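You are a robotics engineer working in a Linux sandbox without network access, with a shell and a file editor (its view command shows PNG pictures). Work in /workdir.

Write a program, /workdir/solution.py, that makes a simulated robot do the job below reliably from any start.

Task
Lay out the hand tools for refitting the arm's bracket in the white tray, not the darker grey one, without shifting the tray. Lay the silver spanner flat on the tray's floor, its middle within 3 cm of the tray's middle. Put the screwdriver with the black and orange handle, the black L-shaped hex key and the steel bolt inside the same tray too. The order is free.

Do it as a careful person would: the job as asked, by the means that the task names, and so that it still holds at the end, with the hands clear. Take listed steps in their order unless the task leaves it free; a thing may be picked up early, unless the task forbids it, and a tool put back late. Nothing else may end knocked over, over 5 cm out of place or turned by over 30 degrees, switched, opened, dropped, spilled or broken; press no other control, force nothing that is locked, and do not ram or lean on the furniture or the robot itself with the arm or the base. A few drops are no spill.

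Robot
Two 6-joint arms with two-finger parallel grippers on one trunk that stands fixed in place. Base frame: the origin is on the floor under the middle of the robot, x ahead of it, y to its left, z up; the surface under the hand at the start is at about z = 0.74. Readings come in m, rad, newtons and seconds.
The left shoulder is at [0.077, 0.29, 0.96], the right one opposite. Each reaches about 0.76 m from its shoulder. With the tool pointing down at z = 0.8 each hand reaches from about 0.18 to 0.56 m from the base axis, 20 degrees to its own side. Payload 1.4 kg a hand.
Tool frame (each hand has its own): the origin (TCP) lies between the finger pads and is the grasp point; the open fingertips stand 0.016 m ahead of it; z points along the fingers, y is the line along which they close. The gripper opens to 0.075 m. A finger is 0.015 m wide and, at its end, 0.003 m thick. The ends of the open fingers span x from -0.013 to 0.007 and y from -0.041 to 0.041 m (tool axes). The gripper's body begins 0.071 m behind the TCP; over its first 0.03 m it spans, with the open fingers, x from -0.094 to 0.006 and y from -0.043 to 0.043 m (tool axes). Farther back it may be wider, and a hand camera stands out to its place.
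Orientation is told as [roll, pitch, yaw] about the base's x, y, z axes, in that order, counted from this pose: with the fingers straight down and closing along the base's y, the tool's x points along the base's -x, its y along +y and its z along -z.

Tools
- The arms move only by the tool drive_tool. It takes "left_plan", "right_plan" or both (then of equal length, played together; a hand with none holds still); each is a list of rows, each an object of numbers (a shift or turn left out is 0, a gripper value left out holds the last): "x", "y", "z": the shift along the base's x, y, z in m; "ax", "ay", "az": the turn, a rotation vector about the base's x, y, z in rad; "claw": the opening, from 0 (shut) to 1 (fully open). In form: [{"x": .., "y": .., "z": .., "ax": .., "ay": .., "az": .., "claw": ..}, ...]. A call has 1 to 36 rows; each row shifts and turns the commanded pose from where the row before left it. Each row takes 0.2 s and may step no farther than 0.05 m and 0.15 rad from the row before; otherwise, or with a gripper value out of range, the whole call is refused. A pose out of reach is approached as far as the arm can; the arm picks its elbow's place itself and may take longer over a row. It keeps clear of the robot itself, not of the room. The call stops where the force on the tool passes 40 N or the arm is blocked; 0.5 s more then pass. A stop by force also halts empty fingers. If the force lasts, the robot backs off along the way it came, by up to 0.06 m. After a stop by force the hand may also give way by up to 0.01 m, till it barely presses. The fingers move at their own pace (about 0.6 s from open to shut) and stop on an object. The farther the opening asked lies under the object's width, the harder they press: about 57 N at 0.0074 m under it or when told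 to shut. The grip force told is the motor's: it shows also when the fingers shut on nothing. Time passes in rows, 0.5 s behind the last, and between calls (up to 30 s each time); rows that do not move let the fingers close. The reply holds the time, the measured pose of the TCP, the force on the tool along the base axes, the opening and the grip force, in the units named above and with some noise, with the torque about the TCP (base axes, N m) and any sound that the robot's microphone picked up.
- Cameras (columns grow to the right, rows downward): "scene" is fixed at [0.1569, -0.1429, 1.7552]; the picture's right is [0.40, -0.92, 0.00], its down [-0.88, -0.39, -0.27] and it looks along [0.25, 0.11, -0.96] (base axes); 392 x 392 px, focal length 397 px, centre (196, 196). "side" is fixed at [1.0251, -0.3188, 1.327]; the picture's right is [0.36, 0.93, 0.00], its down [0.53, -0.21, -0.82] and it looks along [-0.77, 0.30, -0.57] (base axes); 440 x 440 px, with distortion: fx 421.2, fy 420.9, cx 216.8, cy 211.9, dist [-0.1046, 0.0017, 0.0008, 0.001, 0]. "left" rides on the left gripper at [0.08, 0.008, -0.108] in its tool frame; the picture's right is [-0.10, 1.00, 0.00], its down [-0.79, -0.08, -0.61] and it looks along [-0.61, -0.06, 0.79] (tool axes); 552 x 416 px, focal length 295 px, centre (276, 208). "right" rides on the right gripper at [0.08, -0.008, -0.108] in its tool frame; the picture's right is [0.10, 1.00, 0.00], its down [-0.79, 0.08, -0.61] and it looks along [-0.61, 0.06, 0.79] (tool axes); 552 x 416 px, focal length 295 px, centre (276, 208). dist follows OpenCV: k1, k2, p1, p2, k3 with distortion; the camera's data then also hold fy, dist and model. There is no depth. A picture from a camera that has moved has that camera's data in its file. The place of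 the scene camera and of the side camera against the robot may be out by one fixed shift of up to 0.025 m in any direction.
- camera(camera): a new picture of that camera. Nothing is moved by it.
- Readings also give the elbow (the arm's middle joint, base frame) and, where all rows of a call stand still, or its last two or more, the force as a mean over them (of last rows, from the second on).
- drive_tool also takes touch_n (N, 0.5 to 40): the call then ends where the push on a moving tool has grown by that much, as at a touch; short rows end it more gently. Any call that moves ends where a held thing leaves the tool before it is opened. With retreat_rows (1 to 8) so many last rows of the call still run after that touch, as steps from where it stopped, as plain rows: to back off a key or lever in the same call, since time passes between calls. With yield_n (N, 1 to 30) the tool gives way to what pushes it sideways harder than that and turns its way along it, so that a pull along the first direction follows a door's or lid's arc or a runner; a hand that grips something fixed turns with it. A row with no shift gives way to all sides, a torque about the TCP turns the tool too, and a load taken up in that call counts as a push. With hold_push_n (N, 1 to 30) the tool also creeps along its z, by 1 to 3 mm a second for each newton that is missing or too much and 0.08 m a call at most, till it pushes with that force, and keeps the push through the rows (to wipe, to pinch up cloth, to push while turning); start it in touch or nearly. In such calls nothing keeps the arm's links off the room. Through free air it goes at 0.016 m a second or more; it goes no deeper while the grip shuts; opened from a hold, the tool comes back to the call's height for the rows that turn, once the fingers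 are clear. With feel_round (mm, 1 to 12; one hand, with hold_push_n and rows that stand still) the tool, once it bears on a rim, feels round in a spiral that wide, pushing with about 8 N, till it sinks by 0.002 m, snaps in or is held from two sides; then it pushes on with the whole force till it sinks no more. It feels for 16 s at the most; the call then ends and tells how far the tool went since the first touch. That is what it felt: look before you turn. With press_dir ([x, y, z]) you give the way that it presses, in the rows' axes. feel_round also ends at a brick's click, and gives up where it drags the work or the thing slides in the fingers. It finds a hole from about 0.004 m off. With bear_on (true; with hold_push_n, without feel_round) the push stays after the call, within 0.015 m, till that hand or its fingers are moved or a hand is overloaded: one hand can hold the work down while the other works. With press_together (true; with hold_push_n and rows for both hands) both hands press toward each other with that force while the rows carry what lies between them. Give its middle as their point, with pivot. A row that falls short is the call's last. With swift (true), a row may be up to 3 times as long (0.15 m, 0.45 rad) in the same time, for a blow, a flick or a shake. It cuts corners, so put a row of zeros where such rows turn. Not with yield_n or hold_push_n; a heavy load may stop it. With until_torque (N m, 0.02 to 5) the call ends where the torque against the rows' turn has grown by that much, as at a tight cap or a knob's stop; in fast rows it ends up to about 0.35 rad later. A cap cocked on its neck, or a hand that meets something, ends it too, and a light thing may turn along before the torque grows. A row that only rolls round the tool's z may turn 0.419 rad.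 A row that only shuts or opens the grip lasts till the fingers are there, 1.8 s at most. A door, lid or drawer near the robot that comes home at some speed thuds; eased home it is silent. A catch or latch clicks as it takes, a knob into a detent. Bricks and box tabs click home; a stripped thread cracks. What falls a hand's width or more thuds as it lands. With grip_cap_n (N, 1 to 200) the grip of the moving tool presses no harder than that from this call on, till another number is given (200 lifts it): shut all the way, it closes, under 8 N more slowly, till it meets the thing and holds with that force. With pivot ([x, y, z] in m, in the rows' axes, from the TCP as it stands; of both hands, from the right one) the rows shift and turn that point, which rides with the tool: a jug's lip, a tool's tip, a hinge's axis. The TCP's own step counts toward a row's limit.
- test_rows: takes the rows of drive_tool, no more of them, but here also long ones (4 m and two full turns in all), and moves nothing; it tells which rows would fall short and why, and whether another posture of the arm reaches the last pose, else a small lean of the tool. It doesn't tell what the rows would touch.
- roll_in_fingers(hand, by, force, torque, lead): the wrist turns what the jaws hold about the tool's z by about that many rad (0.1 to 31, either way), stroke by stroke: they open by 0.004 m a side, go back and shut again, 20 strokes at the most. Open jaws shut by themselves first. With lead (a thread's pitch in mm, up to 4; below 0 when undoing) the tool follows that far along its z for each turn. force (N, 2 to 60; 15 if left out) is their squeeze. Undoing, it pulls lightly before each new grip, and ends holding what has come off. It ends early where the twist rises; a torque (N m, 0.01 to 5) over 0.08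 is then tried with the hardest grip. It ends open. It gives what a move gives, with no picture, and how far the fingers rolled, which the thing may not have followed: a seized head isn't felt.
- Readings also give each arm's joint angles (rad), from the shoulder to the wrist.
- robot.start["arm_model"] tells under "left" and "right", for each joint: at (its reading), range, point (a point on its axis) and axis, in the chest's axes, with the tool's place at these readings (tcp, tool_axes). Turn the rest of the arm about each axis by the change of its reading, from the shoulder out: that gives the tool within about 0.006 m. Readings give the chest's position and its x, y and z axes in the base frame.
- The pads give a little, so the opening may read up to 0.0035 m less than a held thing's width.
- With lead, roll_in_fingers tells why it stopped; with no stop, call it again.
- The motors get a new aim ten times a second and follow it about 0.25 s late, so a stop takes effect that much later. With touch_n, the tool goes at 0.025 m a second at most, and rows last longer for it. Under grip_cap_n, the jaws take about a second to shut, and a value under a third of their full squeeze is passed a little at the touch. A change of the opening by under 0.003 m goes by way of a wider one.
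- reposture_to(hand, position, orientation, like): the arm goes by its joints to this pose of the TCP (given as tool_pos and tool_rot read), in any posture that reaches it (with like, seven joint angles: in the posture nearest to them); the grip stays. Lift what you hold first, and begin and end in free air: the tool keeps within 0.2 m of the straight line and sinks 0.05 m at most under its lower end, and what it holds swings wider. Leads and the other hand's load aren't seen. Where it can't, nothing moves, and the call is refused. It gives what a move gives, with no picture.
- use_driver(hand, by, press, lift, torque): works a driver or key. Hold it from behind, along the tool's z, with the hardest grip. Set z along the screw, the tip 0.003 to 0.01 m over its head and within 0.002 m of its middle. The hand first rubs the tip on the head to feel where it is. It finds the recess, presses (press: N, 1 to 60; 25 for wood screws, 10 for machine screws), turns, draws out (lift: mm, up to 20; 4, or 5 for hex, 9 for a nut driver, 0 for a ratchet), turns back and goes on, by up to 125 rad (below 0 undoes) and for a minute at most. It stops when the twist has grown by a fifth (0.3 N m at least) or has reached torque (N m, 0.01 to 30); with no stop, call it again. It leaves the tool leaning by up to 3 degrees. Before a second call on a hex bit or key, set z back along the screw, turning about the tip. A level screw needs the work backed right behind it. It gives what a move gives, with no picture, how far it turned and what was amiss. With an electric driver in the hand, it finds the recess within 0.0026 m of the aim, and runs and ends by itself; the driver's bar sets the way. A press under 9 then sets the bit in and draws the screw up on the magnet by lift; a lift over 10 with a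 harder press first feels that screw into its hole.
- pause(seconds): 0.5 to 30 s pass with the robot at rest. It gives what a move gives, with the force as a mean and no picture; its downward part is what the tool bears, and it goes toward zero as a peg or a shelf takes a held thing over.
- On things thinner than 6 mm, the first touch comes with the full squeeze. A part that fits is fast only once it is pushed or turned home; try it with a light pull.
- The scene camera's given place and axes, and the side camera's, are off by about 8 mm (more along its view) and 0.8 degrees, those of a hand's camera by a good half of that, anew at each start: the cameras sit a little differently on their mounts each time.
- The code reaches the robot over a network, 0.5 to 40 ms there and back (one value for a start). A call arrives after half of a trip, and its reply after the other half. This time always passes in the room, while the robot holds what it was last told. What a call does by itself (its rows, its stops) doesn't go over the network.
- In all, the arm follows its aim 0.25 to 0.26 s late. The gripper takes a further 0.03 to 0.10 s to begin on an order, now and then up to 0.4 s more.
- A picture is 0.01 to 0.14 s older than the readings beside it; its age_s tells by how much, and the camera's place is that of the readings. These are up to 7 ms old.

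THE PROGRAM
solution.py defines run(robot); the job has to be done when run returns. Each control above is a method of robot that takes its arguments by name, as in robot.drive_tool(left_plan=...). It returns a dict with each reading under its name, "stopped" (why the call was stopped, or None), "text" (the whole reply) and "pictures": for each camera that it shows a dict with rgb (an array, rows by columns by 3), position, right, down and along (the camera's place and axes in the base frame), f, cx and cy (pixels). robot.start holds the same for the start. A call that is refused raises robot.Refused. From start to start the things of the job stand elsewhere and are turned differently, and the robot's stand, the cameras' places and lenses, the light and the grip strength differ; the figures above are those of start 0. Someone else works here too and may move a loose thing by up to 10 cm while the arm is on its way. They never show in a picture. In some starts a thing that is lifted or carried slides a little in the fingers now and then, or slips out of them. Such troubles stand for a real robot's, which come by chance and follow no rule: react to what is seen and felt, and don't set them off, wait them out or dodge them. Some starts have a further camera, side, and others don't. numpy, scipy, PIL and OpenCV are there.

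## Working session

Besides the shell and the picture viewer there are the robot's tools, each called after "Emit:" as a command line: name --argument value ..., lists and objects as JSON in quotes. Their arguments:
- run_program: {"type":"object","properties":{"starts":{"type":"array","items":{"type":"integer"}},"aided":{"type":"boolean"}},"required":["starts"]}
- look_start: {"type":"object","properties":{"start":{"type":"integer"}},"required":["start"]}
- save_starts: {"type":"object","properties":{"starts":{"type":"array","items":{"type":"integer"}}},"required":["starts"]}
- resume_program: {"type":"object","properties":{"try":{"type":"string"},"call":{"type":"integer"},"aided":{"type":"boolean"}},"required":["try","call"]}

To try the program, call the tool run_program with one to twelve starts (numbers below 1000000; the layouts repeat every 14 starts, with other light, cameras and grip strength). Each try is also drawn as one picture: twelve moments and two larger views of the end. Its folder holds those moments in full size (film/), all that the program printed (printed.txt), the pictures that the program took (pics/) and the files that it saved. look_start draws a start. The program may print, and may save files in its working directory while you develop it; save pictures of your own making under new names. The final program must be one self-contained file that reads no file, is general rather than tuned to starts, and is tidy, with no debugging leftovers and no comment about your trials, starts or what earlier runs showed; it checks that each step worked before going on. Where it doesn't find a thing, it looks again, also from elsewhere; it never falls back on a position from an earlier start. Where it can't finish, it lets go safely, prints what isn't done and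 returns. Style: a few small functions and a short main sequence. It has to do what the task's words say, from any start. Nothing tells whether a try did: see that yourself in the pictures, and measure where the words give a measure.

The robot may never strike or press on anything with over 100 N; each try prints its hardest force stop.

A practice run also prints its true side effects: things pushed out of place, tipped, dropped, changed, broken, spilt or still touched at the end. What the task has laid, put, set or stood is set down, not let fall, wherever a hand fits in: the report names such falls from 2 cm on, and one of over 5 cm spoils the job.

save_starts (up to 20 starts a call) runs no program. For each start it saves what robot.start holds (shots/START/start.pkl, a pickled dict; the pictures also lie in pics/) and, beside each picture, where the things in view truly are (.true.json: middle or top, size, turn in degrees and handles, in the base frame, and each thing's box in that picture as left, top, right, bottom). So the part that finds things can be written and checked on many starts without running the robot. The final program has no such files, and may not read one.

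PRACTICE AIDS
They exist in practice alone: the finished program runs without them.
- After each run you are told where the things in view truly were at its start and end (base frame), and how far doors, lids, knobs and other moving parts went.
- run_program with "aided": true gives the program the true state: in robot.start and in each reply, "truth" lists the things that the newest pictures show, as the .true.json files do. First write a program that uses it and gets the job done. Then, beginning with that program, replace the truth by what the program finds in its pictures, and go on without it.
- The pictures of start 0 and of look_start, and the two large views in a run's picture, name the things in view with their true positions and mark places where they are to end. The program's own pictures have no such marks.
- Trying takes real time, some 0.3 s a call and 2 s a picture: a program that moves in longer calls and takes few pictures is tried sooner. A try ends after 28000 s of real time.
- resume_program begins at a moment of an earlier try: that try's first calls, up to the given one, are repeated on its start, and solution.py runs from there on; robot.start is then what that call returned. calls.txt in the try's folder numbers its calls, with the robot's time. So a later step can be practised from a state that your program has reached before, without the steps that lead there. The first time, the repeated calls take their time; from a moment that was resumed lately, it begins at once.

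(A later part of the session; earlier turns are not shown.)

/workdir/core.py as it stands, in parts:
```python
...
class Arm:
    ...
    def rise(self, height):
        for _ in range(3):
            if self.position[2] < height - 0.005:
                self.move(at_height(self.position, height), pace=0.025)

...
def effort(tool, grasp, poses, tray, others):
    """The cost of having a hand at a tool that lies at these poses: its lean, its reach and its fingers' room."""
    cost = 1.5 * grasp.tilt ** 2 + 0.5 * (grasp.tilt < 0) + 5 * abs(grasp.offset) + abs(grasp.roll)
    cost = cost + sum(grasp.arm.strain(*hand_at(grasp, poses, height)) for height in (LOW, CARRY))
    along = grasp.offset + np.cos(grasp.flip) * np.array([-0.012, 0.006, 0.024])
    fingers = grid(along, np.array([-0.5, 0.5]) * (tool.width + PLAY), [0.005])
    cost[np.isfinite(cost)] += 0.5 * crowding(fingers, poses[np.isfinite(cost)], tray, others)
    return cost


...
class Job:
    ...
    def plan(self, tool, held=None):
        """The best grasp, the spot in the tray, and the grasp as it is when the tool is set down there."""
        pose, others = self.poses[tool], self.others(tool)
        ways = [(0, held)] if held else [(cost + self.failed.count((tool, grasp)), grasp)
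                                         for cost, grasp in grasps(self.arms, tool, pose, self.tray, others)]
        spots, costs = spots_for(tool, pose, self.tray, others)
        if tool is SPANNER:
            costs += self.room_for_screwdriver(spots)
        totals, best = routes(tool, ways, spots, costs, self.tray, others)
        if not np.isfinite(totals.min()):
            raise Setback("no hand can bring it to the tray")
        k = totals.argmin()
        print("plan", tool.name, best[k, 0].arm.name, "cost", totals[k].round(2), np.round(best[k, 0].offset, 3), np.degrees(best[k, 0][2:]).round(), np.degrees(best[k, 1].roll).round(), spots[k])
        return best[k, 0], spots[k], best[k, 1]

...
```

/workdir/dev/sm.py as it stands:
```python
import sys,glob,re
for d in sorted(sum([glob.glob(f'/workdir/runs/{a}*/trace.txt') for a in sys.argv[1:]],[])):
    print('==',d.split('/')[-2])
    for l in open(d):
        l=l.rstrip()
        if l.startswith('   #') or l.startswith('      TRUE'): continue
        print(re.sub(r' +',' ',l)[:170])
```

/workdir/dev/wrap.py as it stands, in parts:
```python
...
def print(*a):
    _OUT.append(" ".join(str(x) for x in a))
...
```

```bash
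cd /workdir && python3 dev/sm.py 010_start1 010_start0
```

```text
== 010_start0
tray 0.6890065 [ 0.496 0.012 -1.5708 1. ]
fit spanner 0.49 [ 0.4564 -0.3477 -3.1616 1. ]
fit screwdriver 0.42 [0.5475 0.2578 0.9025 1. ]
fit hex key 0.93 [ 0.2683 -0.0554 2.8274 1. ]
fit bolt 0.79 [0.3141 0.1493 0.7278 1. ]
fit spanner 0.87 [ 0.4581 -0.3455 0. 1. ]
fit screwdriver 0.3 [0.5401 0.255 0.8078 1. ]
fit screwdriver 0.57 [ 0.3298 0.3045 -0.4089 1. ]
fit screwdriver 0.56 [ 0.3322 0.3068 -0.4089 1. ]
fit screwdriver 0.39 [ 0.3718 -0.3386 -0.0047 1. ]
fit screwdriver 0.29 [ 0.6422 0.2305 -1.6108 1. ]
fit screwdriver 0.43 [ 0.5063 0.2822 -0.5436 1. ]
fit screwdriver 0.88 [ 0.3324 0.3115 -0.3889 1. ]
scene 0.8679508 [ 0.474 0.007 -1.5527 1. ]
plan spanner right cost 2.39 0 [ 0. 18. 0.] -12.0 [0.496 0.012 1.5708 1. ]
fit spanner 0.96 [ 0.4581 -0.3385 0. 1. ]
fit spanner 0.72 [ 0.4541 -0.338 0. 1. ]
down -0.0039
plan spanner right cost 1.83 -0.0 [ 0. 18. 0.] -12.0 [0.496 0.012 1.5708 1. ]
landed 0.0033
fit spanner 0.92 [0.4975 0.014 1.5708 1. ]
plan screwdriver left cost 0.89 0 [0. 0. 0.] 0.0 [ 0.446 0.062 -1.5708 1. ]
fit screwdriver 0.97 [ 0.3339 0.3085 -0.3889 1. ]
fit screwdriver 0.94 [ 0.3334 0.3085 -0.3889 1. ]
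down -0.0009
plan screwdriver left cost 0.62 0.001 [0. 0. 0.] 0.0 [ 0.446 0.062 -1.5708 1. ]
landed 0.0025
fit screwdriver 1.05 [ 0.442 0.061 -1.5108 1. ]
plan hex key left cost 1.42 0 [180. 0. 0.] -12.0 [ 0.546 0.062 -1.7453 1. ]
fit hex key 0.92 [ 0.2648 -0.0564 2.8274 1. ]
fit hex key 0.96 [ 0.2663 -0.0554 2.8174 1. ]
down 0.0044
plan hex key left cost 0.94 -0.005 [180. 0. 0.] -12.0 [ 0.546 0.062 -1.7453 1. ]
landed 0.0021
fit hex key 1.06 [ 0.553 0.0625 -1.7453 1. ]
plan bolt right cost 1.9 0 [ 0. 25. 0.] 0.0 [ 0.546 -0.078 0.5236 1. ]
fit bolt 0.86 [0.3171 0.1493 0.7678 1. ]
fit bolt 0.87 [0.3161 0.1458 0.7678 1. ]
down 0.0008
plan bolt right cost 1.11 0.003 [ 0. 25. 0.] 0.0 [ 0.546 -0.078 0.5236 1. ]
landed -0.0026
fit bolt 0.79 [ 0.536 -0.084 0.5136 1. ]
tray 0.54475296 [ 0.494 0.012 -1.5775 1. ]
fit spanner 0.52 [0.1854 0.0144 1.5708 1. ]
fit screwdriver 0.45 [ 0.435 0.068 -1.4908 1. ]
fit hex key 0.49 [ 0.5618 0.2664 -2.3291 -1. ]
fit bolt 0.74 [ 0.5405 -0.0845 0.5236 1. ]
fit spanner 0.79 [0.5005 0.019 1.5608 1. ]
fit screwdriver 0.86 [ 0.4465 0.077 -1.5708 1. ]
fit hex key 0.54 [ 0.56 0.0685 -1.7653 1. ]
fit hex key 1.02 [ 0.5565 0.0585 -1.7453 1. ]
not done: []
cal {'right': (array([4.4289, 1.3124, 0.5907]), array([ 0.2335, -3.5803, 0.4576])), 'left': (array([ 1.2734, 5.5825, -3.4903]), array([-0.2745, 0.2677, 2.0601]))} cpu 26.
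== 010_start1
tray 0.6966175 [ 0.489 -0.069 1.4147 1. ]
fit spanner 0.57 [ 0.3529 -0.2835 -3.1616 1. ]
fit screwdriver 0.52 [0.4019 0.1485 0.2594 1. ]
fit hex key 0.93 [ 0.2271 -0.1135 1.2766 1. ]
fit bolt 0.73 [ 0.305 -0.2822 0. 1. ]
fit spanner 0.56 [0.4839 0.1039 2.9969 1. ]
fit screwdriver 0.58 [0.4022 0.1391 0.2594 1. ]
fit spanner 0.59 [ 0.5344 -0.2643 2.9769 1. ]
fit screwdriver 0.78 [0.4011 0.1427 0.2194 1. ]
fit spanner 0.46 [ 0.544 -0.2355 -0.1747 1. ]
fit spanner 0.42 [0.642 0.012 1.4961 1. ]
fit spanner 0.88 [ 0.3574 -0.2926 -0.01 1. ]
scene 0.81321824 [ 0.475 -0.082 1.4147 1. ]
plan spanner right cost 2.73 0 [ 0. 10. 0.] 0.0 [ 0.489 -0.069 1.2217 1. ]
fit spanner 0.98 [ 0.3604 -0.2896 0. 1. ]
fit spanner 0.75 [ 0.3509 -0.2891 -0.01 1. ]
down 0.0003
plan spanner right cost 2.07 0.001 [ 0. 10. 0.] 0.0 [ 0.489 -0.069 1.2217 1. ]
landed 0.0026
fit spanner 0.9 [ 0.4915 -0.061 1.2117 1. ]
plan screwdriver left cost 1.61 0 [ 0. 10. 0.] 0.0 [ 0.4489 -0.002 -1.7453 1. ]
fit screwdriver 0.88 [0.4031 0.1427 0.2194 1. ]
fit screwdriver 0.66 [0.4879 0.1449 0.2794 1. ]
plan screwdriver left cost 1.22 0 [ 0. 10. 0.] 0.0 [ 0.4489 -0.002 -1.7453 1. ]
fit screwdriver 0.91 [0.4854 0.1419 0.2894 1. ]
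fit screwdriver 0.96 [0.4849 0.1419 0.2894 1. ]
down 0.0014
plan screwdriver left cost 0.74 0.001 [ 0. 10. 0.] 0.0 [ 0.4489 -0.002 -1.7453 1. ]
landed 0.0043
fit screwdriver 1.04 [ 0.4504 -0.0055 -1.7353 1. ]
plan hex key right cost 2.43 0 [0. 0. 0.] 0.0 [ 0.5176 -0.1444 -1.5708 1. ]
fit hex key 1.04 [ 0.2216 -0.113 1.2766 1. ]
fit hex key 0.89 [ 0.2211 -0.1125 1.2766 1. ]
down -0.0011
plan hex key right cost 0.58 -0.0 [0. 0. 0.] 0.0 [ 0.5176 -0.1444 -1.5708 1. ]
landed 0.0026
fit hex key 1.06 [ 0.5196 -0.1434 -1.5808 1. ]
plan bolt right cost 1.47 0 [0. 0. 0.] 12.0 [ 0.5529 -0.0487 -1.3963 1. ]
fit bolt 0.45 [ 0.4976 -0.2034 -0.1842 1. ]
bolt: it is not where it was expected
fit bolt 0.77 [ 0.5147 -0.1126 -1.5708 1. ]
tray 0.48820132 [ 0.488 -0.073 1.4147 1. ]
fit spanner 0.63 [ 0.4955 -0.056 1.2017 1. ]
fit screwdriver 0.47 [ 0.4534 0.008 -1.7853 1. ]
fit hex key 1.06 [ 0.5196 -0.1334 -1.5908 1. ]
fit bolt 0.86 [ 0.5147 -0.1126 -1.5708 1. ]
fit spanner 0.74 [ 0.493 -0.059 1.2717 1. ]
fit screwdriver 0.85 [ 0.4549 0.0175 -1.7553 1. ]
not done: []
cal {'right': (array([ 6.1421, -1.2039, 0.3799]), array([-1.2963, 1.1505, 2.4134])), 'left': (array([-2.1811, -0.0644, 1.5945]), array([ 0.9276, 1.0951, -0.3514]))} cpu 2
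```

```bash
cd /workdir && python3 dev/sm.py 010_start2 010_start3
```

```text
== 010_start2
tray 0.67956203 [0.543 0.017 1.4327 1. ]
fit spanner 0.85 [ 0.4623 -0.2667 0. 1. ]
fit screwdriver 0.36 [ 0.2261 -0.4139 1.5061 1. ]
fit hex key 0.89 [ 0.31 -0.0941 -1.1566 1. ]
fit bolt 0.61 [ 0.5189 -0.2616 0.3142 1. ]
fit screwdriver 0.43 [ 0.5475 -0.2656 -3.1616 1. ]
fit bolt 0.56 [0.637 0.1929 2.9322 1. ]
fit screwdriver 0.25 [ 0.5535 0.4833 -2.3838 1. ]
fit bolt 0.85 [0.2831 0.2167 1.2566 1. ]
fit screwdriver 0.7 [ 0.4537 0.3556 -2.698 1. ]
scene 0.72362393 [0.57 0.034 1.4461 1. ]
plan spanner right cost 2.82 -0.042 [ 0. 25. 0.] 0.0 [0.543 0.017 0.8727 1. ]
fit spanner 0.94 [ 0.4668 -0.2717 -0.01 1. ]
fit spanner 0.97 [ 0.4648 -0.2742 -0.02 1. ]
down 0.0024
plan spanner right cost 1.92 -0.04 [ 0. 25. 0.] 0.0 [0.543 0.017 0.8727 1. ]
landed 0.0055
fit spanner 0.9 [0.5475 0.0235 0.8427 1. ]
plan screwdriver left cost 0.97 0 [180. 0. 0.] 0.0 [ 0.5017 0.0833 -1.9199 1. ]
fit screwdriver 0.72 [ 0.4582 0.3686 -2.728 1. ]
fit screwdriver 0.65 [ 0.4562 0.3711 -2.728 1. ]
down -0.0011
plan screwdriver left cost 0.59 -0.001 [180. 0. 0.] 0.0 [ 0.5017 0.0833 -1.9199 1. ]
landed 0.0037
fit screwdriver 0.74 [ 0.5042 0.0808 -1.9199 1. ]
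plan hex key right cost 1.18 0 [ 0. 18. 0.] 0.0 [ 0.5306 -0.0721 0.1745 1. ]
fit hex key 1.03 [ 0.305 -0.0921 -1.1666 1. ]
fit hex key 1.01 [ 0.3085 -0.0941 -1.1666 1. ]
down 0.0014
plan hex key right cost 0.73 0.001 [ 0. 18. 0.] 0.0 [ 0.5306 -0.0721 0.1745 1. ]
landed 0.0049
fit hex key 1.03 [ 0.5396 -0.0686 0.1745 1. ]
plan bolt left cost 1.77 0 [180. 0. 0.] 12.0 [0.5653 0.1048 1.0472 1. ]
fit bolt 0.94 [0.2811 0.2122 1.2366 1. ]
fit bolt 0.74 [ 0.2585 0.1483 -1.885 1. ]
plan bolt left cost 1.67 0 [180. 0. 0.] -12.0 [ 0.5526 0.0863 -1.9199 1. ]
fit bolt 0.88 [0.266 0.1644 1.2414 1. ]
plan bolt left cost 1.8 0 [180. 0. 0.] 12.0 [0.5653 0.1048 1.0472 1. ]
fit bolt 0.95 [0.261 0.1524 1.2714 1. ]
fit bolt 0.88 [0.258 0.1504 1.2614 1. ]
down 0.0014
bolt: the left arm was stopped: stopped in row 1 (left hand): the held thing left the tool; the commanded pose is now the measured one
fit bolt 0.53 [ 0.4666 0.1978 -2.3933 1. ]
fit bolt 0.54 [ 0.5329 -0.4036 -1.5708 1. ]
fit bolt 0.99 [0.2645 0.1709 1.3114 1. ]
plan bolt left cost 1.81 0 [0. 0. 0.] -12.0 [0.554 0.0962 1.2217 1. ]
fit bolt 0.95 [0.265 0.1779 1.2914 1. ]
fit bolt 0.97 [0.267 0.1819 1.3014 1. ]
down 0.0024
bolt: the left arm was stopped: stopped in row 1 (left hand): the held thing left the tool; the commanded pose is now the measured one
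fit bolt 0.53 [ 0.4667 0.1974 -2.4286 1. ]
fit bolt 0.56 [ 0.691 -0.511 1.4908 1. ]
fit bolt 0.84 [0.264 0.1869 1.0214 1. ]
plan bolt left cost 1.91 0 [ 0. 10. 0.] -12.0 [0.554 0.0962 1.2217 1. ]
fit bolt 0.81 [0.265 0.1909 1.0414 1. ]
fit bolt 0.82 [0.268 0.1959 1.0614 1. ]
down 0.0038
bolt: the left arm was stopped: stopped in row 1 (left hand): the held thing left the tool; the commanded pose is now the measured one
fit bolt 0.51 [ 0.5156 0.2149 -0.0347 1. ]
fit bolt 0.56 [ 0.691 -0.5109 1.5661 1. ]
fit bolt 0.78 [0.258 0.1904 1.0014 1. ]
tray 0.5787597 [0.546 0.028 1.4261 1. ]
fit spanner 0.36 [ 0.5233 -0.106 2.9769 1. ]
fit screwdriver 0.44 [0.5968 0.3224 0.8925 1. ]
fit hex key 0.96 [ 0.5321 -0.0706 0.1745 1. ]
fit bolt 0.53 [0.5141 0.2154 0. 1. ]
fit spanner 0.62 [0.5445 0.0205 0.9027 1. ]
fit screwdriver 0.81 [ 0.5067 0.0983 -1.9499 1. ]
fit bolt 0.62 [ 0.5087 -0.0222 0.8725 1. ]
fit spanner 0.52 [ 0.5768 0.1567 -0.1247 1. ]
fit bolt 0.79 [0.2595 0.1904 1.0114 1. ]
fit spanner 0.65 [0.5465 0.0075 0.9227 1. ]
fit spanner 0.95 [0.547 0.0165 0.8627 1. ]
plan bolt left cost 1.8 0 [ 0. 18. 0.] -12.0 [0.5561 0.0973 1.2217 1. ]
fit bolt 0.73 [0.26 0.1944 1.0314 1. ]
fit bolt 0.79 [0.263 0.1979 0.9914 1. ]
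down 0.005
plan bolt left cost 1.44 0.004 [ 0. 18. 0.] -12.0 [0.5547 0.0874 1.0472 1. ]
landed 0.0104
fit bolt 0.89 [0.5687 0.0944 1.1472 1. ]
tray 0.5427561 [0.547 0.015 1.4527 1. ]
fit spanner 0.42 [ 0.5171 -0.1065 2.9522 1. ]
fit screwdriver 0.43 [0.5948 0.3206 0.8925 1. ]
fit hex key 0.98 [ 0.5311 -0.0711 0.1745 1. ]
fit bolt 0.53 [0.5336 0.2106 2.9322 1. ]
fit spanner 0.52 [ 0.6029 0.2005 -0.1494 1. ]
fit screwdriver 0.83 [ 0.5077 0.0973 -1.9499 1. ]
fit bolt 0.77 [0.5657 0.1049 1.0972 1. ]
fit spanner 0.35 [ 0.5142 -0.1564 2.9522 1. ]
fit spanner 0.62 [0.548 0.007 0.9127 1. ]
fit spanner 0.96 [0.5475 0.0155 0.8627 1. ]
not done: []
cal {'right': (array([ 3.1498, 4.3369, -2.797 ]), array([ 0.2748, 1.1757, -2.4676])), 'left': (array([-1.7044, -4.0857, 4.859 ]), array([-1.2094, 4.5979, -1.3179]))} cpu 
== 010_start3
tray 0.6620462 [ 0.536 -0.019 -1.4927 1. ]
fit spanner 0.82 [ 0.5335 -0.2114 -0.02 1. ]
fit screwdriver 0.37 [ 0.2287 -0.4142 1.5061 1. ]
fit hex key 0.79 [ 0.2887 -0.1144 2.7927 1. ]
fit bolt 0.78 [0.4224 0.2271 0.8225 1. ]
fit screwdriver 0.36 [ 0.5392 -0.4182 -0.9125 1. ]
fit screwdriver 0.6 [ 0.4059 0.3141 -3.0469 1. ]
fit screwdriver 0.51 [ 0.4154 0.3138 -3.0369 1. ]
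fit screwdriver 0.42 [ 0.5854 -0.2275 -3.2216 1. ]
fit screwdriver 0.25 [ 0.2293 -0.5953 1.5208 1. ]
fit screwdriver 0.5 [ 0.4108 0.314 -3.1369 1. ]
fit screwdriver 0.71 [ 0.412 0.315 -3.0916 1. ]
scene 0.7688604 [ 0.544 -0.03 -1.4861 1. ]
plan spanner right cost 2.9 0 [ 0. 18. 0.] -12.0 [ 0.536 -0.019 1.3963 1. ]
fit spanner 0.97 [ 0.54 -0.2114 -0.01 1. ]
fit spanner 0.73 [ 0.5395 -0.2129 -0.02 1. ]
down 0.0022
plan spanner right cost 2.19 0.001 [ 0. 18. 0.] -12.0 [ 0.536 -0.019 1.3963 1. ]
landed 0.0083
fit spanner 0.91 [ 0.548 -0.016 1.3863 1. ]
plan screwdriver left cost 1.09 0 [180. 0. 0.] 0.0 [ 0.4914 0.0377 -1.7453 1. ]
fit screwdriver 0.77 [ 0.4175 0.312 -3.0916 1. ]
fit screwdriver 0.69 [ 0.418 0.3115 -3.0916 1. ]
down -0.0006
plan screwdriver left cost 0.72 0.001 [180. 0. 0.] 0.0 [ 0.4914 0.0377 -1.7453 1. ]
screwdriver: the left arm was stopped: stopped in row 11 (left hand): the held thing left the tool; the commanded pose is now the measured one
fit screwdriver 0.45 [ 0.4524 0.2562 -2.8874 1. ]
fit screwdriver 0.28 [ 0.672 -0.5207 2.0044 1. ]
fit screwdriver 0.28 [ 0.5526 0.5837 -0.7778 1. ]
fit screwdriver 0.72 [ 0.4444 0.2607 -2.8374 1. ]
plan screwdriver left cost 2.27 0 [180. 10. 0.] -12.0 [ 0.4914 0.0377 -1.7453 1. ]
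fit screwdriver 0.75 [ 0.4489 0.2622 -2.8474 1. ]
fit screwdriver 0.65 [ 0.4469 0.2607 -2.8474 1. ]
down -0.0006
plan screwdriver left cost 0.91 -0.001 [180. 10. 0.] -12.0 [ 0.4914 0.0377 -1.7453 1. ]
landed 0.0053
fit screwdriver 0.76 [ 0.4974 0.0392 -1.7753 1. ]
plan hex key right cost 1.62 0 [180. 10. 0.] 0.0 [ 0.5008 -0.0819 -1.7453 1. ]
fit hex key 0.63 [ 0.2877 -0.1109 2.7827 1. ]
fit hex key 0.72 [ 0.2872 -0.1129 2.7927 1. ]
down 0.0004
plan hex key right cost 1.22 -0.001 [180. 10. 0.] 0.0 [ 0.5008 -0.0819 -1.7453 1. ]
landed 0.0032
fit hex key 1.04 [ 0.5033 -0.0794 -1.7553 1. ]
plan bolt left cost 1.98 0 [0. 0. 0.] 0.0 [0.4592 0.0653 1.3963 1. ]
fit bolt 0.86 [0.4144 0.2116 0.7425 1. ]
fit bolt 0.85 [0.4144 0.2131 0.7425 1. ]
down -0.0009
bolt: the left arm was stopped: stopped in row 1 (left hand): the held thing left the tool; the commanded pose is now the measured one
fit bolt 0.79 [0.4321 0.2372 0.653 1. ]
plan bolt left cost 2.1 0 [ 0. 10. 0.] 0.0 [0.4592 0.0653 1.3963 1. ]
fit bolt 0.82 [0.4241 0.2272 0.693 1. ]
fit bolt 0.84 [0.4226 0.2282 0.703 1. ]
down -0.0004
plan bolt left cost 1.66 0.001 [ 0. 10. 0.] 0.0 [0.4592 0.0653 1.3963 1. ]
landed 0.0028
fit bolt 0.68 [0.4632 0.0738 1.4163 1. ]
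tray 0.615961 [ 0.537 -0.019 -1.4861 1. ]
fit spanner 0.48 [ 0.55 -0.023 1.3563 1. ]
fit screwdriver 0.41 [0.6027 0.3238 0.8925 1. ]
fit hex key 0.91 [ 0.5048 -0.0854 -1.7453 1. ]
fit bolt 0.75 [ 0.5367 -0.071 1.4314 1. ]
fit spanner 0.52 [ 0.5415 -0.0215 1.4963 1. ]
fit screwdriver 0.82 [ 0.5004 0.0387 -1.7753 1. ]
fit spanner 0.38 [ 0.5418 -0.2022 -3.1169 1. ]
fit spanner 0.61 [ 0.543 -0.0295 1.4763 1. ]
fit spanner 0.88 [ 0.5435 -0.0275 1.4163 1. ]
not done: []
cal {'right': (array([0.2252, 2.2011, 4.8076]), array([ 0.7027, 1.1168, -4.0803])), 'left': (array([-3.05 , 1.4973, 4.6261]), array([ 0.1151, -1.0892, 1.8648]))} cpu 32.3
```

```bash
cd /workdir && grep -n "" runs/010_start2/trace.txt | awk -F: '/plan bolt left cost 1.8 0 \[180/{f=1} f{print; n++} n>62{exit}' | cut -c1-230 | sed 's/  */ /g'
```

```text
216:plan bolt left cost 1.8 0 [180. 0. 0.] 12.0 [0.5653 0.1048 1.0472 1. ]
217: #157 t186.8 l 36 [0.0233, 0.0754, -0.0019] {} 1.0 -> [0.2756, 0.1913, 0.8566] [0.077, 0.0, -1.876] F [1.4, -2.1, -0.3] op 0.0751 0.1 
218: #159 picture 21 left
219:fit bolt 0.95 [0.261 0.1524 1.2714 1. ]
220: #160 t189.1 l 3 [-0.0146, -0.0389, -0.0506] {} 0.4266666666666667 -> [0.2629, 0.1537, 0.8101] [0.086, -0.026, -1.846] F [0.0, 1.9, 1.5] op 0.0318 0.0 
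221: #162 picture 22 left
222:fit bolt 0.88 [0.258 0.1504 1.2614 1. ]
223: #163 t191.0 l 1 [-0.0048, -0.0034, -0.012] {} -> [0.2585, 0.149, 0.7977] [0.084, -0.026, -1.857] F [1.3, 1.1, 2.0] op 0.0318 0.2 
224: #164 t191.8 l 1 [-0.0005, 0.0014, -0.012] {} -> [0.2578, 0.15, 0.7862] [0.077, -0.023, -1.861] F [0.5, 0.2, 2.3] op 0.0318 0.2 
225: #165 t192.5 l 1 [0.0002, 0.0004, -0.0101] {} -> [0.2572, 0.1508, 0.7757] [0.077, -0.016, -1.861] F [1.0, 1.5, 1.5] op 0.0318 0.0 
226: #166 t193.2 l 1 [0.0008, -0.0004, -0.0066] {} -> [0.2587, 0.1496, 0.768] [0.084, -0.019, -1.859] F [-0.7, 1.1, 2.4] op 0.0318 0.0 
227: #167 t193.9 l 1 [-0.0007, 0.0008, -0.004] {} -> [0.2586, 0.1499, 0.7643] [0.085, -0.021, -1.859] F [0.0, 0.8, 1.3] op 0.0318 0.0 
228: #168 t194.6 l 1 [-0.0006, 0.0005, -0.003] {} -> [0.2557, 0.1517, 0.7604] [0.073, -0.018, -1.859] F [1.4, -0.3, -0.3] op 0.0318 0.0 
229: #169 t195.3 l 1 [0, 0, -0.003] {} -> [0.2566, 0.1512, 0.7581] [0.075, -0.019, -1.857] F [-1.1, 1.4, 5.1] op 0.0317 0.0 
230: #170 t196.1 l 1 [0, 0, -0.003] {} -> [0.2567, 0.1514, 0.7578] [0.077, -0.018, -1.857] F [-0.5, 1.0, 8.2] op 0.0319 0.1 
231: #171 t196.8 l 1 [0, 0, -0.003] {} -> [0.2569, 0.1518, 0.7574] [0.077, -0.018, -1.855] F [-2.7, 0.9, 11.9] op 0.0319 0.1 
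232:down 0.0014
233: #172 t197.5 l 1 [0, 0, 0.004] {} -> [0.257, 0.1518, 0.7578] [0.077, -0.018, -1.855] F [-0.9, 0.1, 7.9] op 0.0319 0.0 
234: #173 t198.4 l 1 [0, 0, 0] {} 0.0 -> [0.2578, 0.1511, 0.7576] [0.08, -0.017, -1.856] F [-0.4, 0.5, 6.6] op 0.0085 49.9 
235: #174 t199.9 l 5 [0.0, 0.0, 0.0684] {} -> [0.2531, 0.1558, 0.8168] [0.056, -0.005, -1.857] F [0.8, -0.7, -2.8] op 0.0 38.5 
236: TRUE bolt [0.264, 0.182, 0.749] yaw 71.0 tilt 0 [0.74, 0.757]
237: #175 t200.6 l 1 [0.0, 0.0, 0.0092] {} -> [0.2537, 0.1547, 0.8182] [0.061, -0.009, -1.858] F [0.7, 0.2, 0.2] op 0.0 38.9 stopped in row 1 (left hand): the held thing left the tool; the commanded pose is now the measured one
238:bolt: the left arm was stopped: stopped in row 1 (left hand): the held thing left the tool; the commanded pose is now the measured one
239: #176 t201.4 l 1 [0.0, 0.0, 0.0078] {} -> [0.2504, 0.1588, 0.8206] [0.044, 0.001, -1.857] F [0.0, 0.5, -1.8] op 0.0 38.6 
240: #177 t202.1 l 1 [0.0, 0.0, 0.0054] {} -> [0.2508, 0.1577, 0.8272] [0.047, 0.0, -1.859] F [0.9, -0.1, -2.5] op 0.0 39.0 
241: #178 t207.0 l 22 [0.0192, 0.2023, 0.1628] {} 1.0 -> [0.2723, 0.3569, 0.9924] [0.049, -0.08, 0.016] F [-3.7, -1.6, -1.6] op 0.0748 0.1 
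242: #179 t209.1 r 8 [-0.0195, 0.1874, -0.0024] {} 1.0 -> [0.2487, -0.1724, 0.9892] [0.003, -0.021, 0.042] F [-3.4, -2.0, -2.4] op 0.0752 0.1 
243: #181 picture 23 right
244:fit bolt 0.53 [ 0.4666 0.1978 -2.3933 1. ]
245: #182 t212.2 r 6 [0.1413, 0.0224, -0.0292] {} 1.0 -> [0.3909, -0.1477, 0.9635] [0.003, -0.031, 0.039] F [-7.3, -2.2, -2.4] op 0.0752 0.0 
246: #184 picture 24 right
247:fit bolt 0.54 [ 0.5329 -0.4036 -1.5708 1. ]
248: #185 t216.0 r 10 [-0.1211, -0.2124, 0.0265] {} 1.0 -> [0.2726, -0.3621, 0.9868] [-0.016, -0.012, 0.044] F [3.9, 0.5, 1.2] op 0.0752 0.1 
249: #186 t218.1 l 8 [-0.0223, -0.1869, -0.0024] {} 1.0 -> [0.2477, 0.1737, 0.9894] [-0.016, -0.075, 0.033] F [-3.7, 2.1, -3.0] op 0.0748 0.0 
250: #188 picture 25 left
251:fit bolt 0.99 [0.2645 0.1709 1.3114 1. ]
252:plan bolt left cost 1.81 0 [0. 0. 0.] -12.0 [0.554 0.0962 1.2217 1. ]
253: #189 t223.4 l 16 [0.009, -0.0315, -0.1335] {} 1.0 -> [0.2603, 0.1387, 0.8594] [-0.094, -0.003, 1.332] F [0.4, 1.2, 2.0] op 0.0748 0.1 
254: #191 picture 26 left
255:fit bolt 0.95 [0.265 0.1779 1.2914 1. ]
256: #192 t225.7 l 3 [0.0048, 0.0393, -0.0534] {} 0.4266666666666667 -> [0.2663, 0.177, 0.8056] [-0.089, -0.017, 1.321] F [-0.7, -1.1, 2.0] op 0.0323 0.1 
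257: #194 picture 27 left
258:fit bolt 0.97 [0.267 0.1819 1.3014 1. ]
259: #195 t227.6 l 1 [0.0007, 0.0048, -0.012] {} -> [0.2669, 0.1834, 0.7928] [-0.077, -0.015, 1.323] F [-0.3, -0.7, 0.5] op 0.0323 0.0 
260: #196 t228.3 l 1 [0.0001, -0.0015, -0.012] {} -> [0.268, 0.1822, 0.7812] [-0.079, -0.016, 1.319] F [-1.7, 1.3, 3.3] op 0.0323 0.0 
261: #197 t229.0 l 1 [-0.001, -0.0003, -0.0084] {} -> [0.2662, 0.182, 0.7729] [-0.086, -0.016, 1.332] F [1.1, 0.8, 1.7] op 0.0323 0.1 
262: #198 t229.7 l 1 [0.0008, -0.0001, -0.0056] {} -> [0.2646, 0.1833, 0.7659] [-0.072, -0.015, 1.324] F [-1.5, 1.0, 1.6] op 0.0323 0.1 
263: #199 t230.4 l 1 [0.0024, -0.0014, -0.0033] {} -> [0.2669, 0.1823, 0.7629] [-0.08, -0.016, 1.326] F [-0.9, 1.7, 1.6] op 0.0323 0.1 
264: #200 t231.2 l 1 [0, 0, -0.003] {} -> [0.2679, 0.1817, 0.7614] [-0.084, -0.016, 1.325] F [-1.3, 0.4, 1.3] op 0.0323 0.1 
265: #201 t231.9 l 1 [0, 0, -0.003] {} -> [0.268, 0.1811, 0.7595] [-0.084, -0.016, 1.325] F [0.9, 1.4, 2.4] op 0.0322 0.1 
266: #202 t232.6 l 1 [0, 0, -0.003] {} -> [0.2681, 0.1814, 0.759] [-0.084, -0.016, 1.327] F [-3.2, 2.5, 9.2] op 0.0323 0.0 
267: #203 t233.3 l 1 [0, 0, -0.003] {} -> [0.2684, 0.1815, 0.7584] [-0.084, -0.016, 1.325] F [-4.4, 2.7, 13.8] op 0.0323 0.1 
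268:down 0.0024
269: #204 t234.1 l 1 [0, 0, 0.004] {} -> [0.2683, 0.1812, 0.7592] [-0.084, -0.016, 1.325] F [-1.7, 2.3, 6.6] op 0.0323 0.1 
270: #205 t235.0 l 1 [0, 0, 0] {} 0.0 -> [0.2686, 0.1807, 0.7592] [-0.084, -0.012, 1.325] F [-2.1, 1.6, 5.6] op 0.0087 50.1 
271: TRUE bolt [0.266, 0.181, 0.749] yaw 74.0 tilt 1 [0.74, 0.758]
272: #206 t236.5 l 5 [0.0, 0.0, 0.0668] {} -> [0.2628, 0.1818, 0.8184] [-0.068, -0.014, 1.325] F [0.1, 0.8, -2.5] op 0.0003 37.2 
273: TRUE bolt [0.26, 0.198, 0.748] yaw 60.0 tilt 60 [0.735, 0.762]
274: #207 t237.2 l 1 [0.0, 0.0, 0.0076] {} -> [0.2636, 0.1817, 0.8194] [-0.071, -0.012, 1.326] F [-0.1, -0.6, 1.0] op 0.0003 37.0 stopped in row 1 (left hand): the held thing left the tool; the commanded pose is now the measure
275:bolt: the left arm was stopped: stopped in row 1 (left hand): the held thing left the tool; the commanded pose is now the measured one
276: #208 t237.9 l 1 [0.0, 0.0, 0.0066] {} -> [0.2594, 0.184, 0.8212] [-0.054, -0.014, 1.328] F [0.8, -1.4, -4.1] op 0.0003 36.7 
277: #209 t241.6 l 16 [0.0106, 0.176, 0.1688] {} 1.0 -> [0.2731, 0.357, 0.9918] [0.03, -0.068, 0.019] F [-2.6, -1.4, -2.0] op 0.0749 0.1 
278: #210 t243.7 r 8 [-0.0226, 0.1921, 0.0032] {} 1.0 -> [0.2477, -0.1688, 0.9899] [0.01, -0.014, 0.047] F [-0.4, -2.1, -1.2] op 0.0752 0.0 
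```

```bash
cd /workdir && cat > dev/held.py <<'EOF'
import sys,glob,re,numpy as np
from scipy.spatial.transform import Rotation as R
# prints thing position in the (read) hand frame while held
for d in sorted(sum([glob.glob(f'/workdir/runs/{a}*/trace.txt') for a in sys.argv[1:]],[])):
    print('==',d.split('/')[-2]); L=open(d).read().split('\n'); T={}; tool=None; out=[]; prev=None
    for i,l in enumerate(L):
        if l.startswith('plan'): tool=re.match(r'plan (.*?) (left|right)',l).group(1)
        m=re.match(r'\s+#(\d+) t(\S+) (.) (\d+) .*-> (\[.*?\]) (\[.*?\]) F (\[.*?\]) op (\S+) (\S+)',l)
        if not m: continue
        j=i+1
        while L[j].strip().startswith('TRUE'):
            t=re.match(r'\s+TRUE (.*?) (\[.*?\]) yaw (\S+) tilt (\S+) (\[.*\])',L[j]); T[t.group(1)]=(eval(t.group(2)),t.group(4),eval(t.group(5))); j+=1
        if float(m.group(9))>20 and tool in T:
            p=np.array(eval(m.group(5))); rel=R.from_euler('xyz',eval(m.group(6))).inv().apply(np.array(T[tool][0])-p)*1000
            if prev is None or np.abs(rel-prev).max()>2.5 or 'left the' in l:
                out.append('#%s/%s op%.1f z%d rel%s tl%s%s'%(m.group(1),m.group(4),float(m.group(8))*1000,(p[2]-.756)*1000,rel.round().astype(int).tolist(),T[tool][1],' LOST' if 'left the' in l else '')); prev=rel
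        elif out: print(tool,' | '.join(out)); out=[]; prev=None
EOF
python3 dev/held.py 010
```

```text
== 010_start0
spanner #47/1 op12.6 z-4 rel[0, 1, -8] tl1 | #49/2 op12.5 z69 rel[0, 0, -11] tl3 | #50/20 op12.5 z79 rel[5, 2, -12] tl13
screwdriver #86/1 op31.5 z0 rel[46, 3, 1] tl4 | #89/14 op31.1 z75 rel[41, 3, -2] tl7
hex key #123/1 op4.5 z4 rel[3, -10, -18] tl0 | #126/22 op4.5 z80 rel[4, -16, -14] tl13 | #133/1 op4.5 z13 rel[7, -15, -15] tl13
bolt #164/1 op8.2 z1 rel[-13, 10, -3] tl2 | #167/17 op8.4 z86 rel[-12, 5, 0] tl2 | #171/1 op8.4 z41 rel[-13, 2, 0] tl2
== 010_start1
spanner #45/1 op12.4 z0 rel[5, 1, -14] tl1 | #48/14 op12.4 z77 rel[2, -2, -15] tl1
screwdriver #92/1 op31.7 z1 rel[42, 2, -11] tl0 | #95/23 op31.7 z84 rel[36, 1, -12] tl1
hex key #132/1 op4.7 z0 rel[-13, 7, -12] tl0 | #135/32 op4.7 z77 rel[-9, 12, -16] tl1
== 010_start2
spanner #44/1 op11.6 z2 rel[35, 0, -33] tl1 | #47/14 op11.6 z78 rel[29, -4, -34] tl0
screwdriver #84/1 op32.7 z0 rel[-64, -3, 5] tl0 | #85/5 op32.7 z51 rel[-62, -4, 2] tl1 | #87/15 op31.1 z80 rel[-52, 7, -4] tl11
hex key #124/1 op4.7 z1 rel[-5, 15, -15] tl0 | #127/15 op4.7 z78 rel[-13, 13, -13] tl1
bolt #173/1 op8.5 z1 rel[-19, 1, -8] tl0 | #174/5 op0.0 z60 rel[-29, -1, -68] tl0 | #175/1 op0.0 z62 rel[-30, -2, -69] tl0 LOST | #176/1 op0.0 z64 rel[-26, 3, -72] tl0 | #177/1 op0.0 z71 rel[-27, 2, -78] tl0
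bolt #205/1 op8.7 z3 rel[0, 3, -10] tl1 | #206/5 op0.3 z62 rel[14, 11, -70] tl60 | #207/1 op0.3 z63 rel[14, 13, -71] tl60 LOST | #208/1 op0.3 z65 rel[13, 7, -73] tl60
bolt #235/1 op8.6 z4 rel[-5, 8, -11] tl60 | #236/4 op0.0 z62 rel[-14, 12, -68] tl60 | #237/1 op0.0 z62 rel[-14, 14, -69] tl60 LOST | #238/1 op0.0 z65 rel[-14, 7, -72] tl60
bolt #284/1 op8.3 z5 rel[-5, 9, -11] tl60 | #288/16 op8.3 z69 rel[-11, 11, -12] tl71
== 010_start3
spanner #45/1 op13.0 z2 rel[-9, 0, -13] tl1 | #48/19 op12.6 z82 rel[-17, 3, -15] tl10
screwdriver #90/1 op32.5 z0 rel[-58, -2, -2] tl0 | #93/16 op0.0 z78 rel[8, 111, -81] tl22 LOST
screwdriver #127/1 op32.8 z0 rel[-61, -2, 9] tl22
hex key #166/1 op4.5 z0 rel[4, -22, -16] tl0 | #169/20 op4.5 z78 rel[-5, -12, -16] tl1
bolt #207/1 op8.4 z0 rel[-7, -2, -6] tl0 | #208/5 op0.0 z53 rel[15, -2, -60] tl0 | #209/1 op0.0 z56 rel[13, -1, -63] tl0 LOST | #210/1 op0.0 z60 rel[19, -8, -66] tl0 | #211/1 op0.0 z71 rel[18, -5, -78] tl0
bolt #235/1 op8.2 z0 rel[-10, -3, -5] tl0 | #247/1 op8.2 z5 rel[-10, 0, -6] tl1
```

View /workdir/runs/010_start2/film.png

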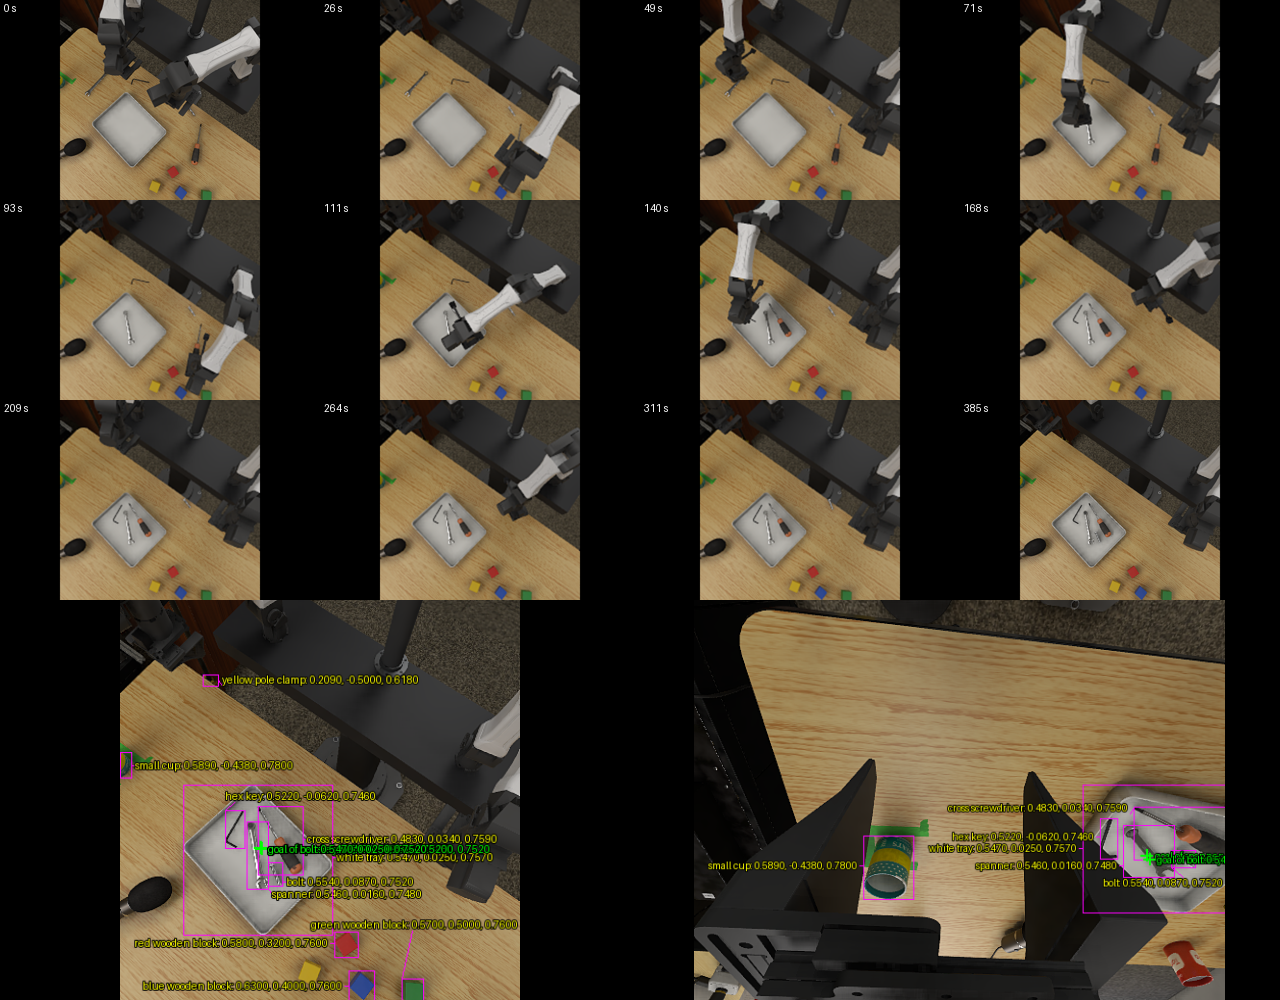

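```bash
cd /workdir && sed -n 168,178p runs/010_start2/calls.txt | cut -c1-200; cat > solution.py <<'EOF'
def show(tag, out):
    t=[t for t in out.get("truth",[]) if t["name"]=="bolt"]
    print(tag, round(out["time_s"],1), out["left_tool_pos"], out["left_opening"], out["left_gripper_force"], out["left_ft_force"], t and (t[0]["centre"], t[0]["yaw"], t[0]["tilt"], t[0]["foot_top_z"]), out["stopped"])
def run(robot):
    show("start", robot.start)
    robot.camera(camera="left")
    for k in range(12):
        out=robot.drive_tool(left_plan=[{"z":0.004 if k<6 else 0.01}])
        show(k,out)
        if k in (3,6,11): robot.camera(camera="left")
EOF
```

```text
168 194.6 s drive_tool
169 195.3 s drive_tool
170 196.1 s drive_tool
171 196.8 s drive_tool
172 197.5 s drive_tool
173 198.4 s drive_tool
174 199.9 s drive_tool
175 200.6 s drive_tool
176 201.4 s drive_tool
177 202.1 s drive_tool
178 207.0 s drive_tool
```

Emit:
resume_program --try "010_start2" --call 173 --aided true

```text
start 2: the program ran to its end; ended at 207 s after 16 calls; force stops 0; side effects: bolt is still touched; picture: runs/011_start2/film.png
truly, at the start (base frame, m): spanner middle [0.467, -0.272, 0.744], turned 0.0 degrees; white tray top [0.546, 0.026, 0.743], turned 82.0 degrees; cross screwdriver middle [0.401, 0.341, 0.755], turned -156.0 degrees; white tray middle [0.546, 0.026, 0.757], turned 82.0 degrees; hex key middle [0.323, -0.087, 0.742], turned -66.0 degrees; bolt middle [0.284, 0.225, 0.749], turned 71.0 degrees; red wooden block middle [0.58, 0.32, 0.76], turned -110.0 degrees
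truly, at the end (base frame, m): spanner middle [0.545, 0.017, 0.748], turned 51.0 degrees; white tray top [0.546, 0.026, 0.743], turned 82.0 degrees; cross screwdriver middle [0.482, 0.035, 0.759], turned -109.0 degrees; white tray middle [0.546, 0.026, 0.757], turned 82.0 degrees; hex key middle [0.521, -0.062, 0.746], turned 10.0 degrees; bolt middle [0.26, 0.174, 0.818], turned 71.0 degrees; red wooden block middle [0.58, 0.32, 0.76], turned -110.0 degrees; small cup middle [0.589, -0.438, 0.78], turned -110.0 degrees; yellow pole clamp middle [0.209, -0.5, 0.618], slid to -0.0 (shut -0.547, open 0.514); blue wooden block middle [0.63, 0.4, 0.76], turned -93.0 degrees; yellow wooden block middle [0.68, 0.29, 0.76], turned -76.0 degrees
truly, parts that move: yellow pole clamp slides from -547 (shut) to 514 (open) mm: -0 at the start, -0 to -0 on the way, -0 at the end
start 198.4 [0.2578, 0.1508, 0.7579] 0.0083 50.3 [-0.9, 1.1, 6.5] ([0.265, 0.169, 0.749], 71.0, 0, [0.74, 0.757]) None
0 199.2 [0.2575, 0.1508, 0.7584] 0.0082 50.5 [-0.5, -0.1, 1.4] ([0.265, 0.169, 0.749], 71.0, 0, [0.74, 0.757]) None
1 199.9 [0.2559, 0.1526, 0.7589] 0.0082 50.0 [1.3, -1.3, -2.6] ([0.264, 0.171, 0.749], 71.0, 1, [0.74, 0.758]) None
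2 200.6 [0.2541, 0.155, 0.7622] 0.0095 0.2 [2.1, -1.5, -4.1] ([0.261, 0.173, 0.749], 71.0, 6, [0.739, 0.759]) None
3 201.3 [0.2532, 0.1552, 0.7659] 0.0082 49.4 [2.2, -2.2, -4.7] ([0.26, 0.174, 0.753], 71.0, 5, [0.743, 0.763]) None
4 202.1 [0.2527, 0.1554, 0.7695] 0.0082 49.9 [0.0, 0.1, -3.5] ([0.26, 0.174, 0.756], 71.0, 5, [0.747, 0.766]) None
5 202.8 [0.2528, 0.1554, 0.7731] 0.0082 49.7 [1.1, -0.2, -2.2] ([0.26, 0.174, 0.76], 71.0, 5, [0.75, 0.77]) None
6 203.5 [0.253, 0.1558, 0.7834] 0.0094 0.6 [0.6, -0.5, -2.7] ([0.26, 0.174, 0.769], 71.0, 8, [0.759, 0.779]) None
7 204.2 [0.2524, 0.1558, 0.793] 0.0084 49.4 [0.3, -0.4, -4.6] ([0.26, 0.175, 0.778], 71.0, 7, [0.768, 0.788]) None
8 205.0 [0.2528, 0.1564, 0.8031] 0.0084 50.0 [-0.9, 1.6, -3.4] ([0.26, 0.175, 0.788], 71.0, 7, [0.778, 0.799]) None
9 205.7 [0.253, 0.1554, 0.8128] 0.0084 49.5 [0.8, -0.6, -2.7] ([0.26, 0.174, 0.798], 71.0, 7, [0.788, 0.808]) None
10 206.4 [0.2527, 0.1559, 0.823] 0.0084 50.0 [0.3, 1.9, -2.7] ([0.26, 0.175, 0.808], 71.0, 7, [0.798, 0.818]) None
11 207.1 [0.2527, 0.1558, 0.8327] 0.0084 49.5 [0.7, 0.6, -2.1] ([0.26, 0.174, 0.818], 71.0, 7, [0.808, 0.828]) None
```

```bash
cd /workdir && python3 - <<'EOF'
s=open('core.py').read()
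def rep(a,b,n=1):
    global s
    assert s.count(a)==n,(s.count(a),a)
    s=s.replace(a,b)
rep("5 * abs(grasp.offset)","12 * abs(grasp.offset)")
rep("cost + self.failed.count((tool, grasp))","cost + 0.5 * self.failed.count((tool, grasp))")
rep("""                for _ in range(3):
                    if not job.is_laid""","""                for _ in range(5):
                    if not job.is_laid""")
open('core.py','w').write(s)
EOF
cat core.py dev/wrap.py > solution.py
```

```text
(no output)
```

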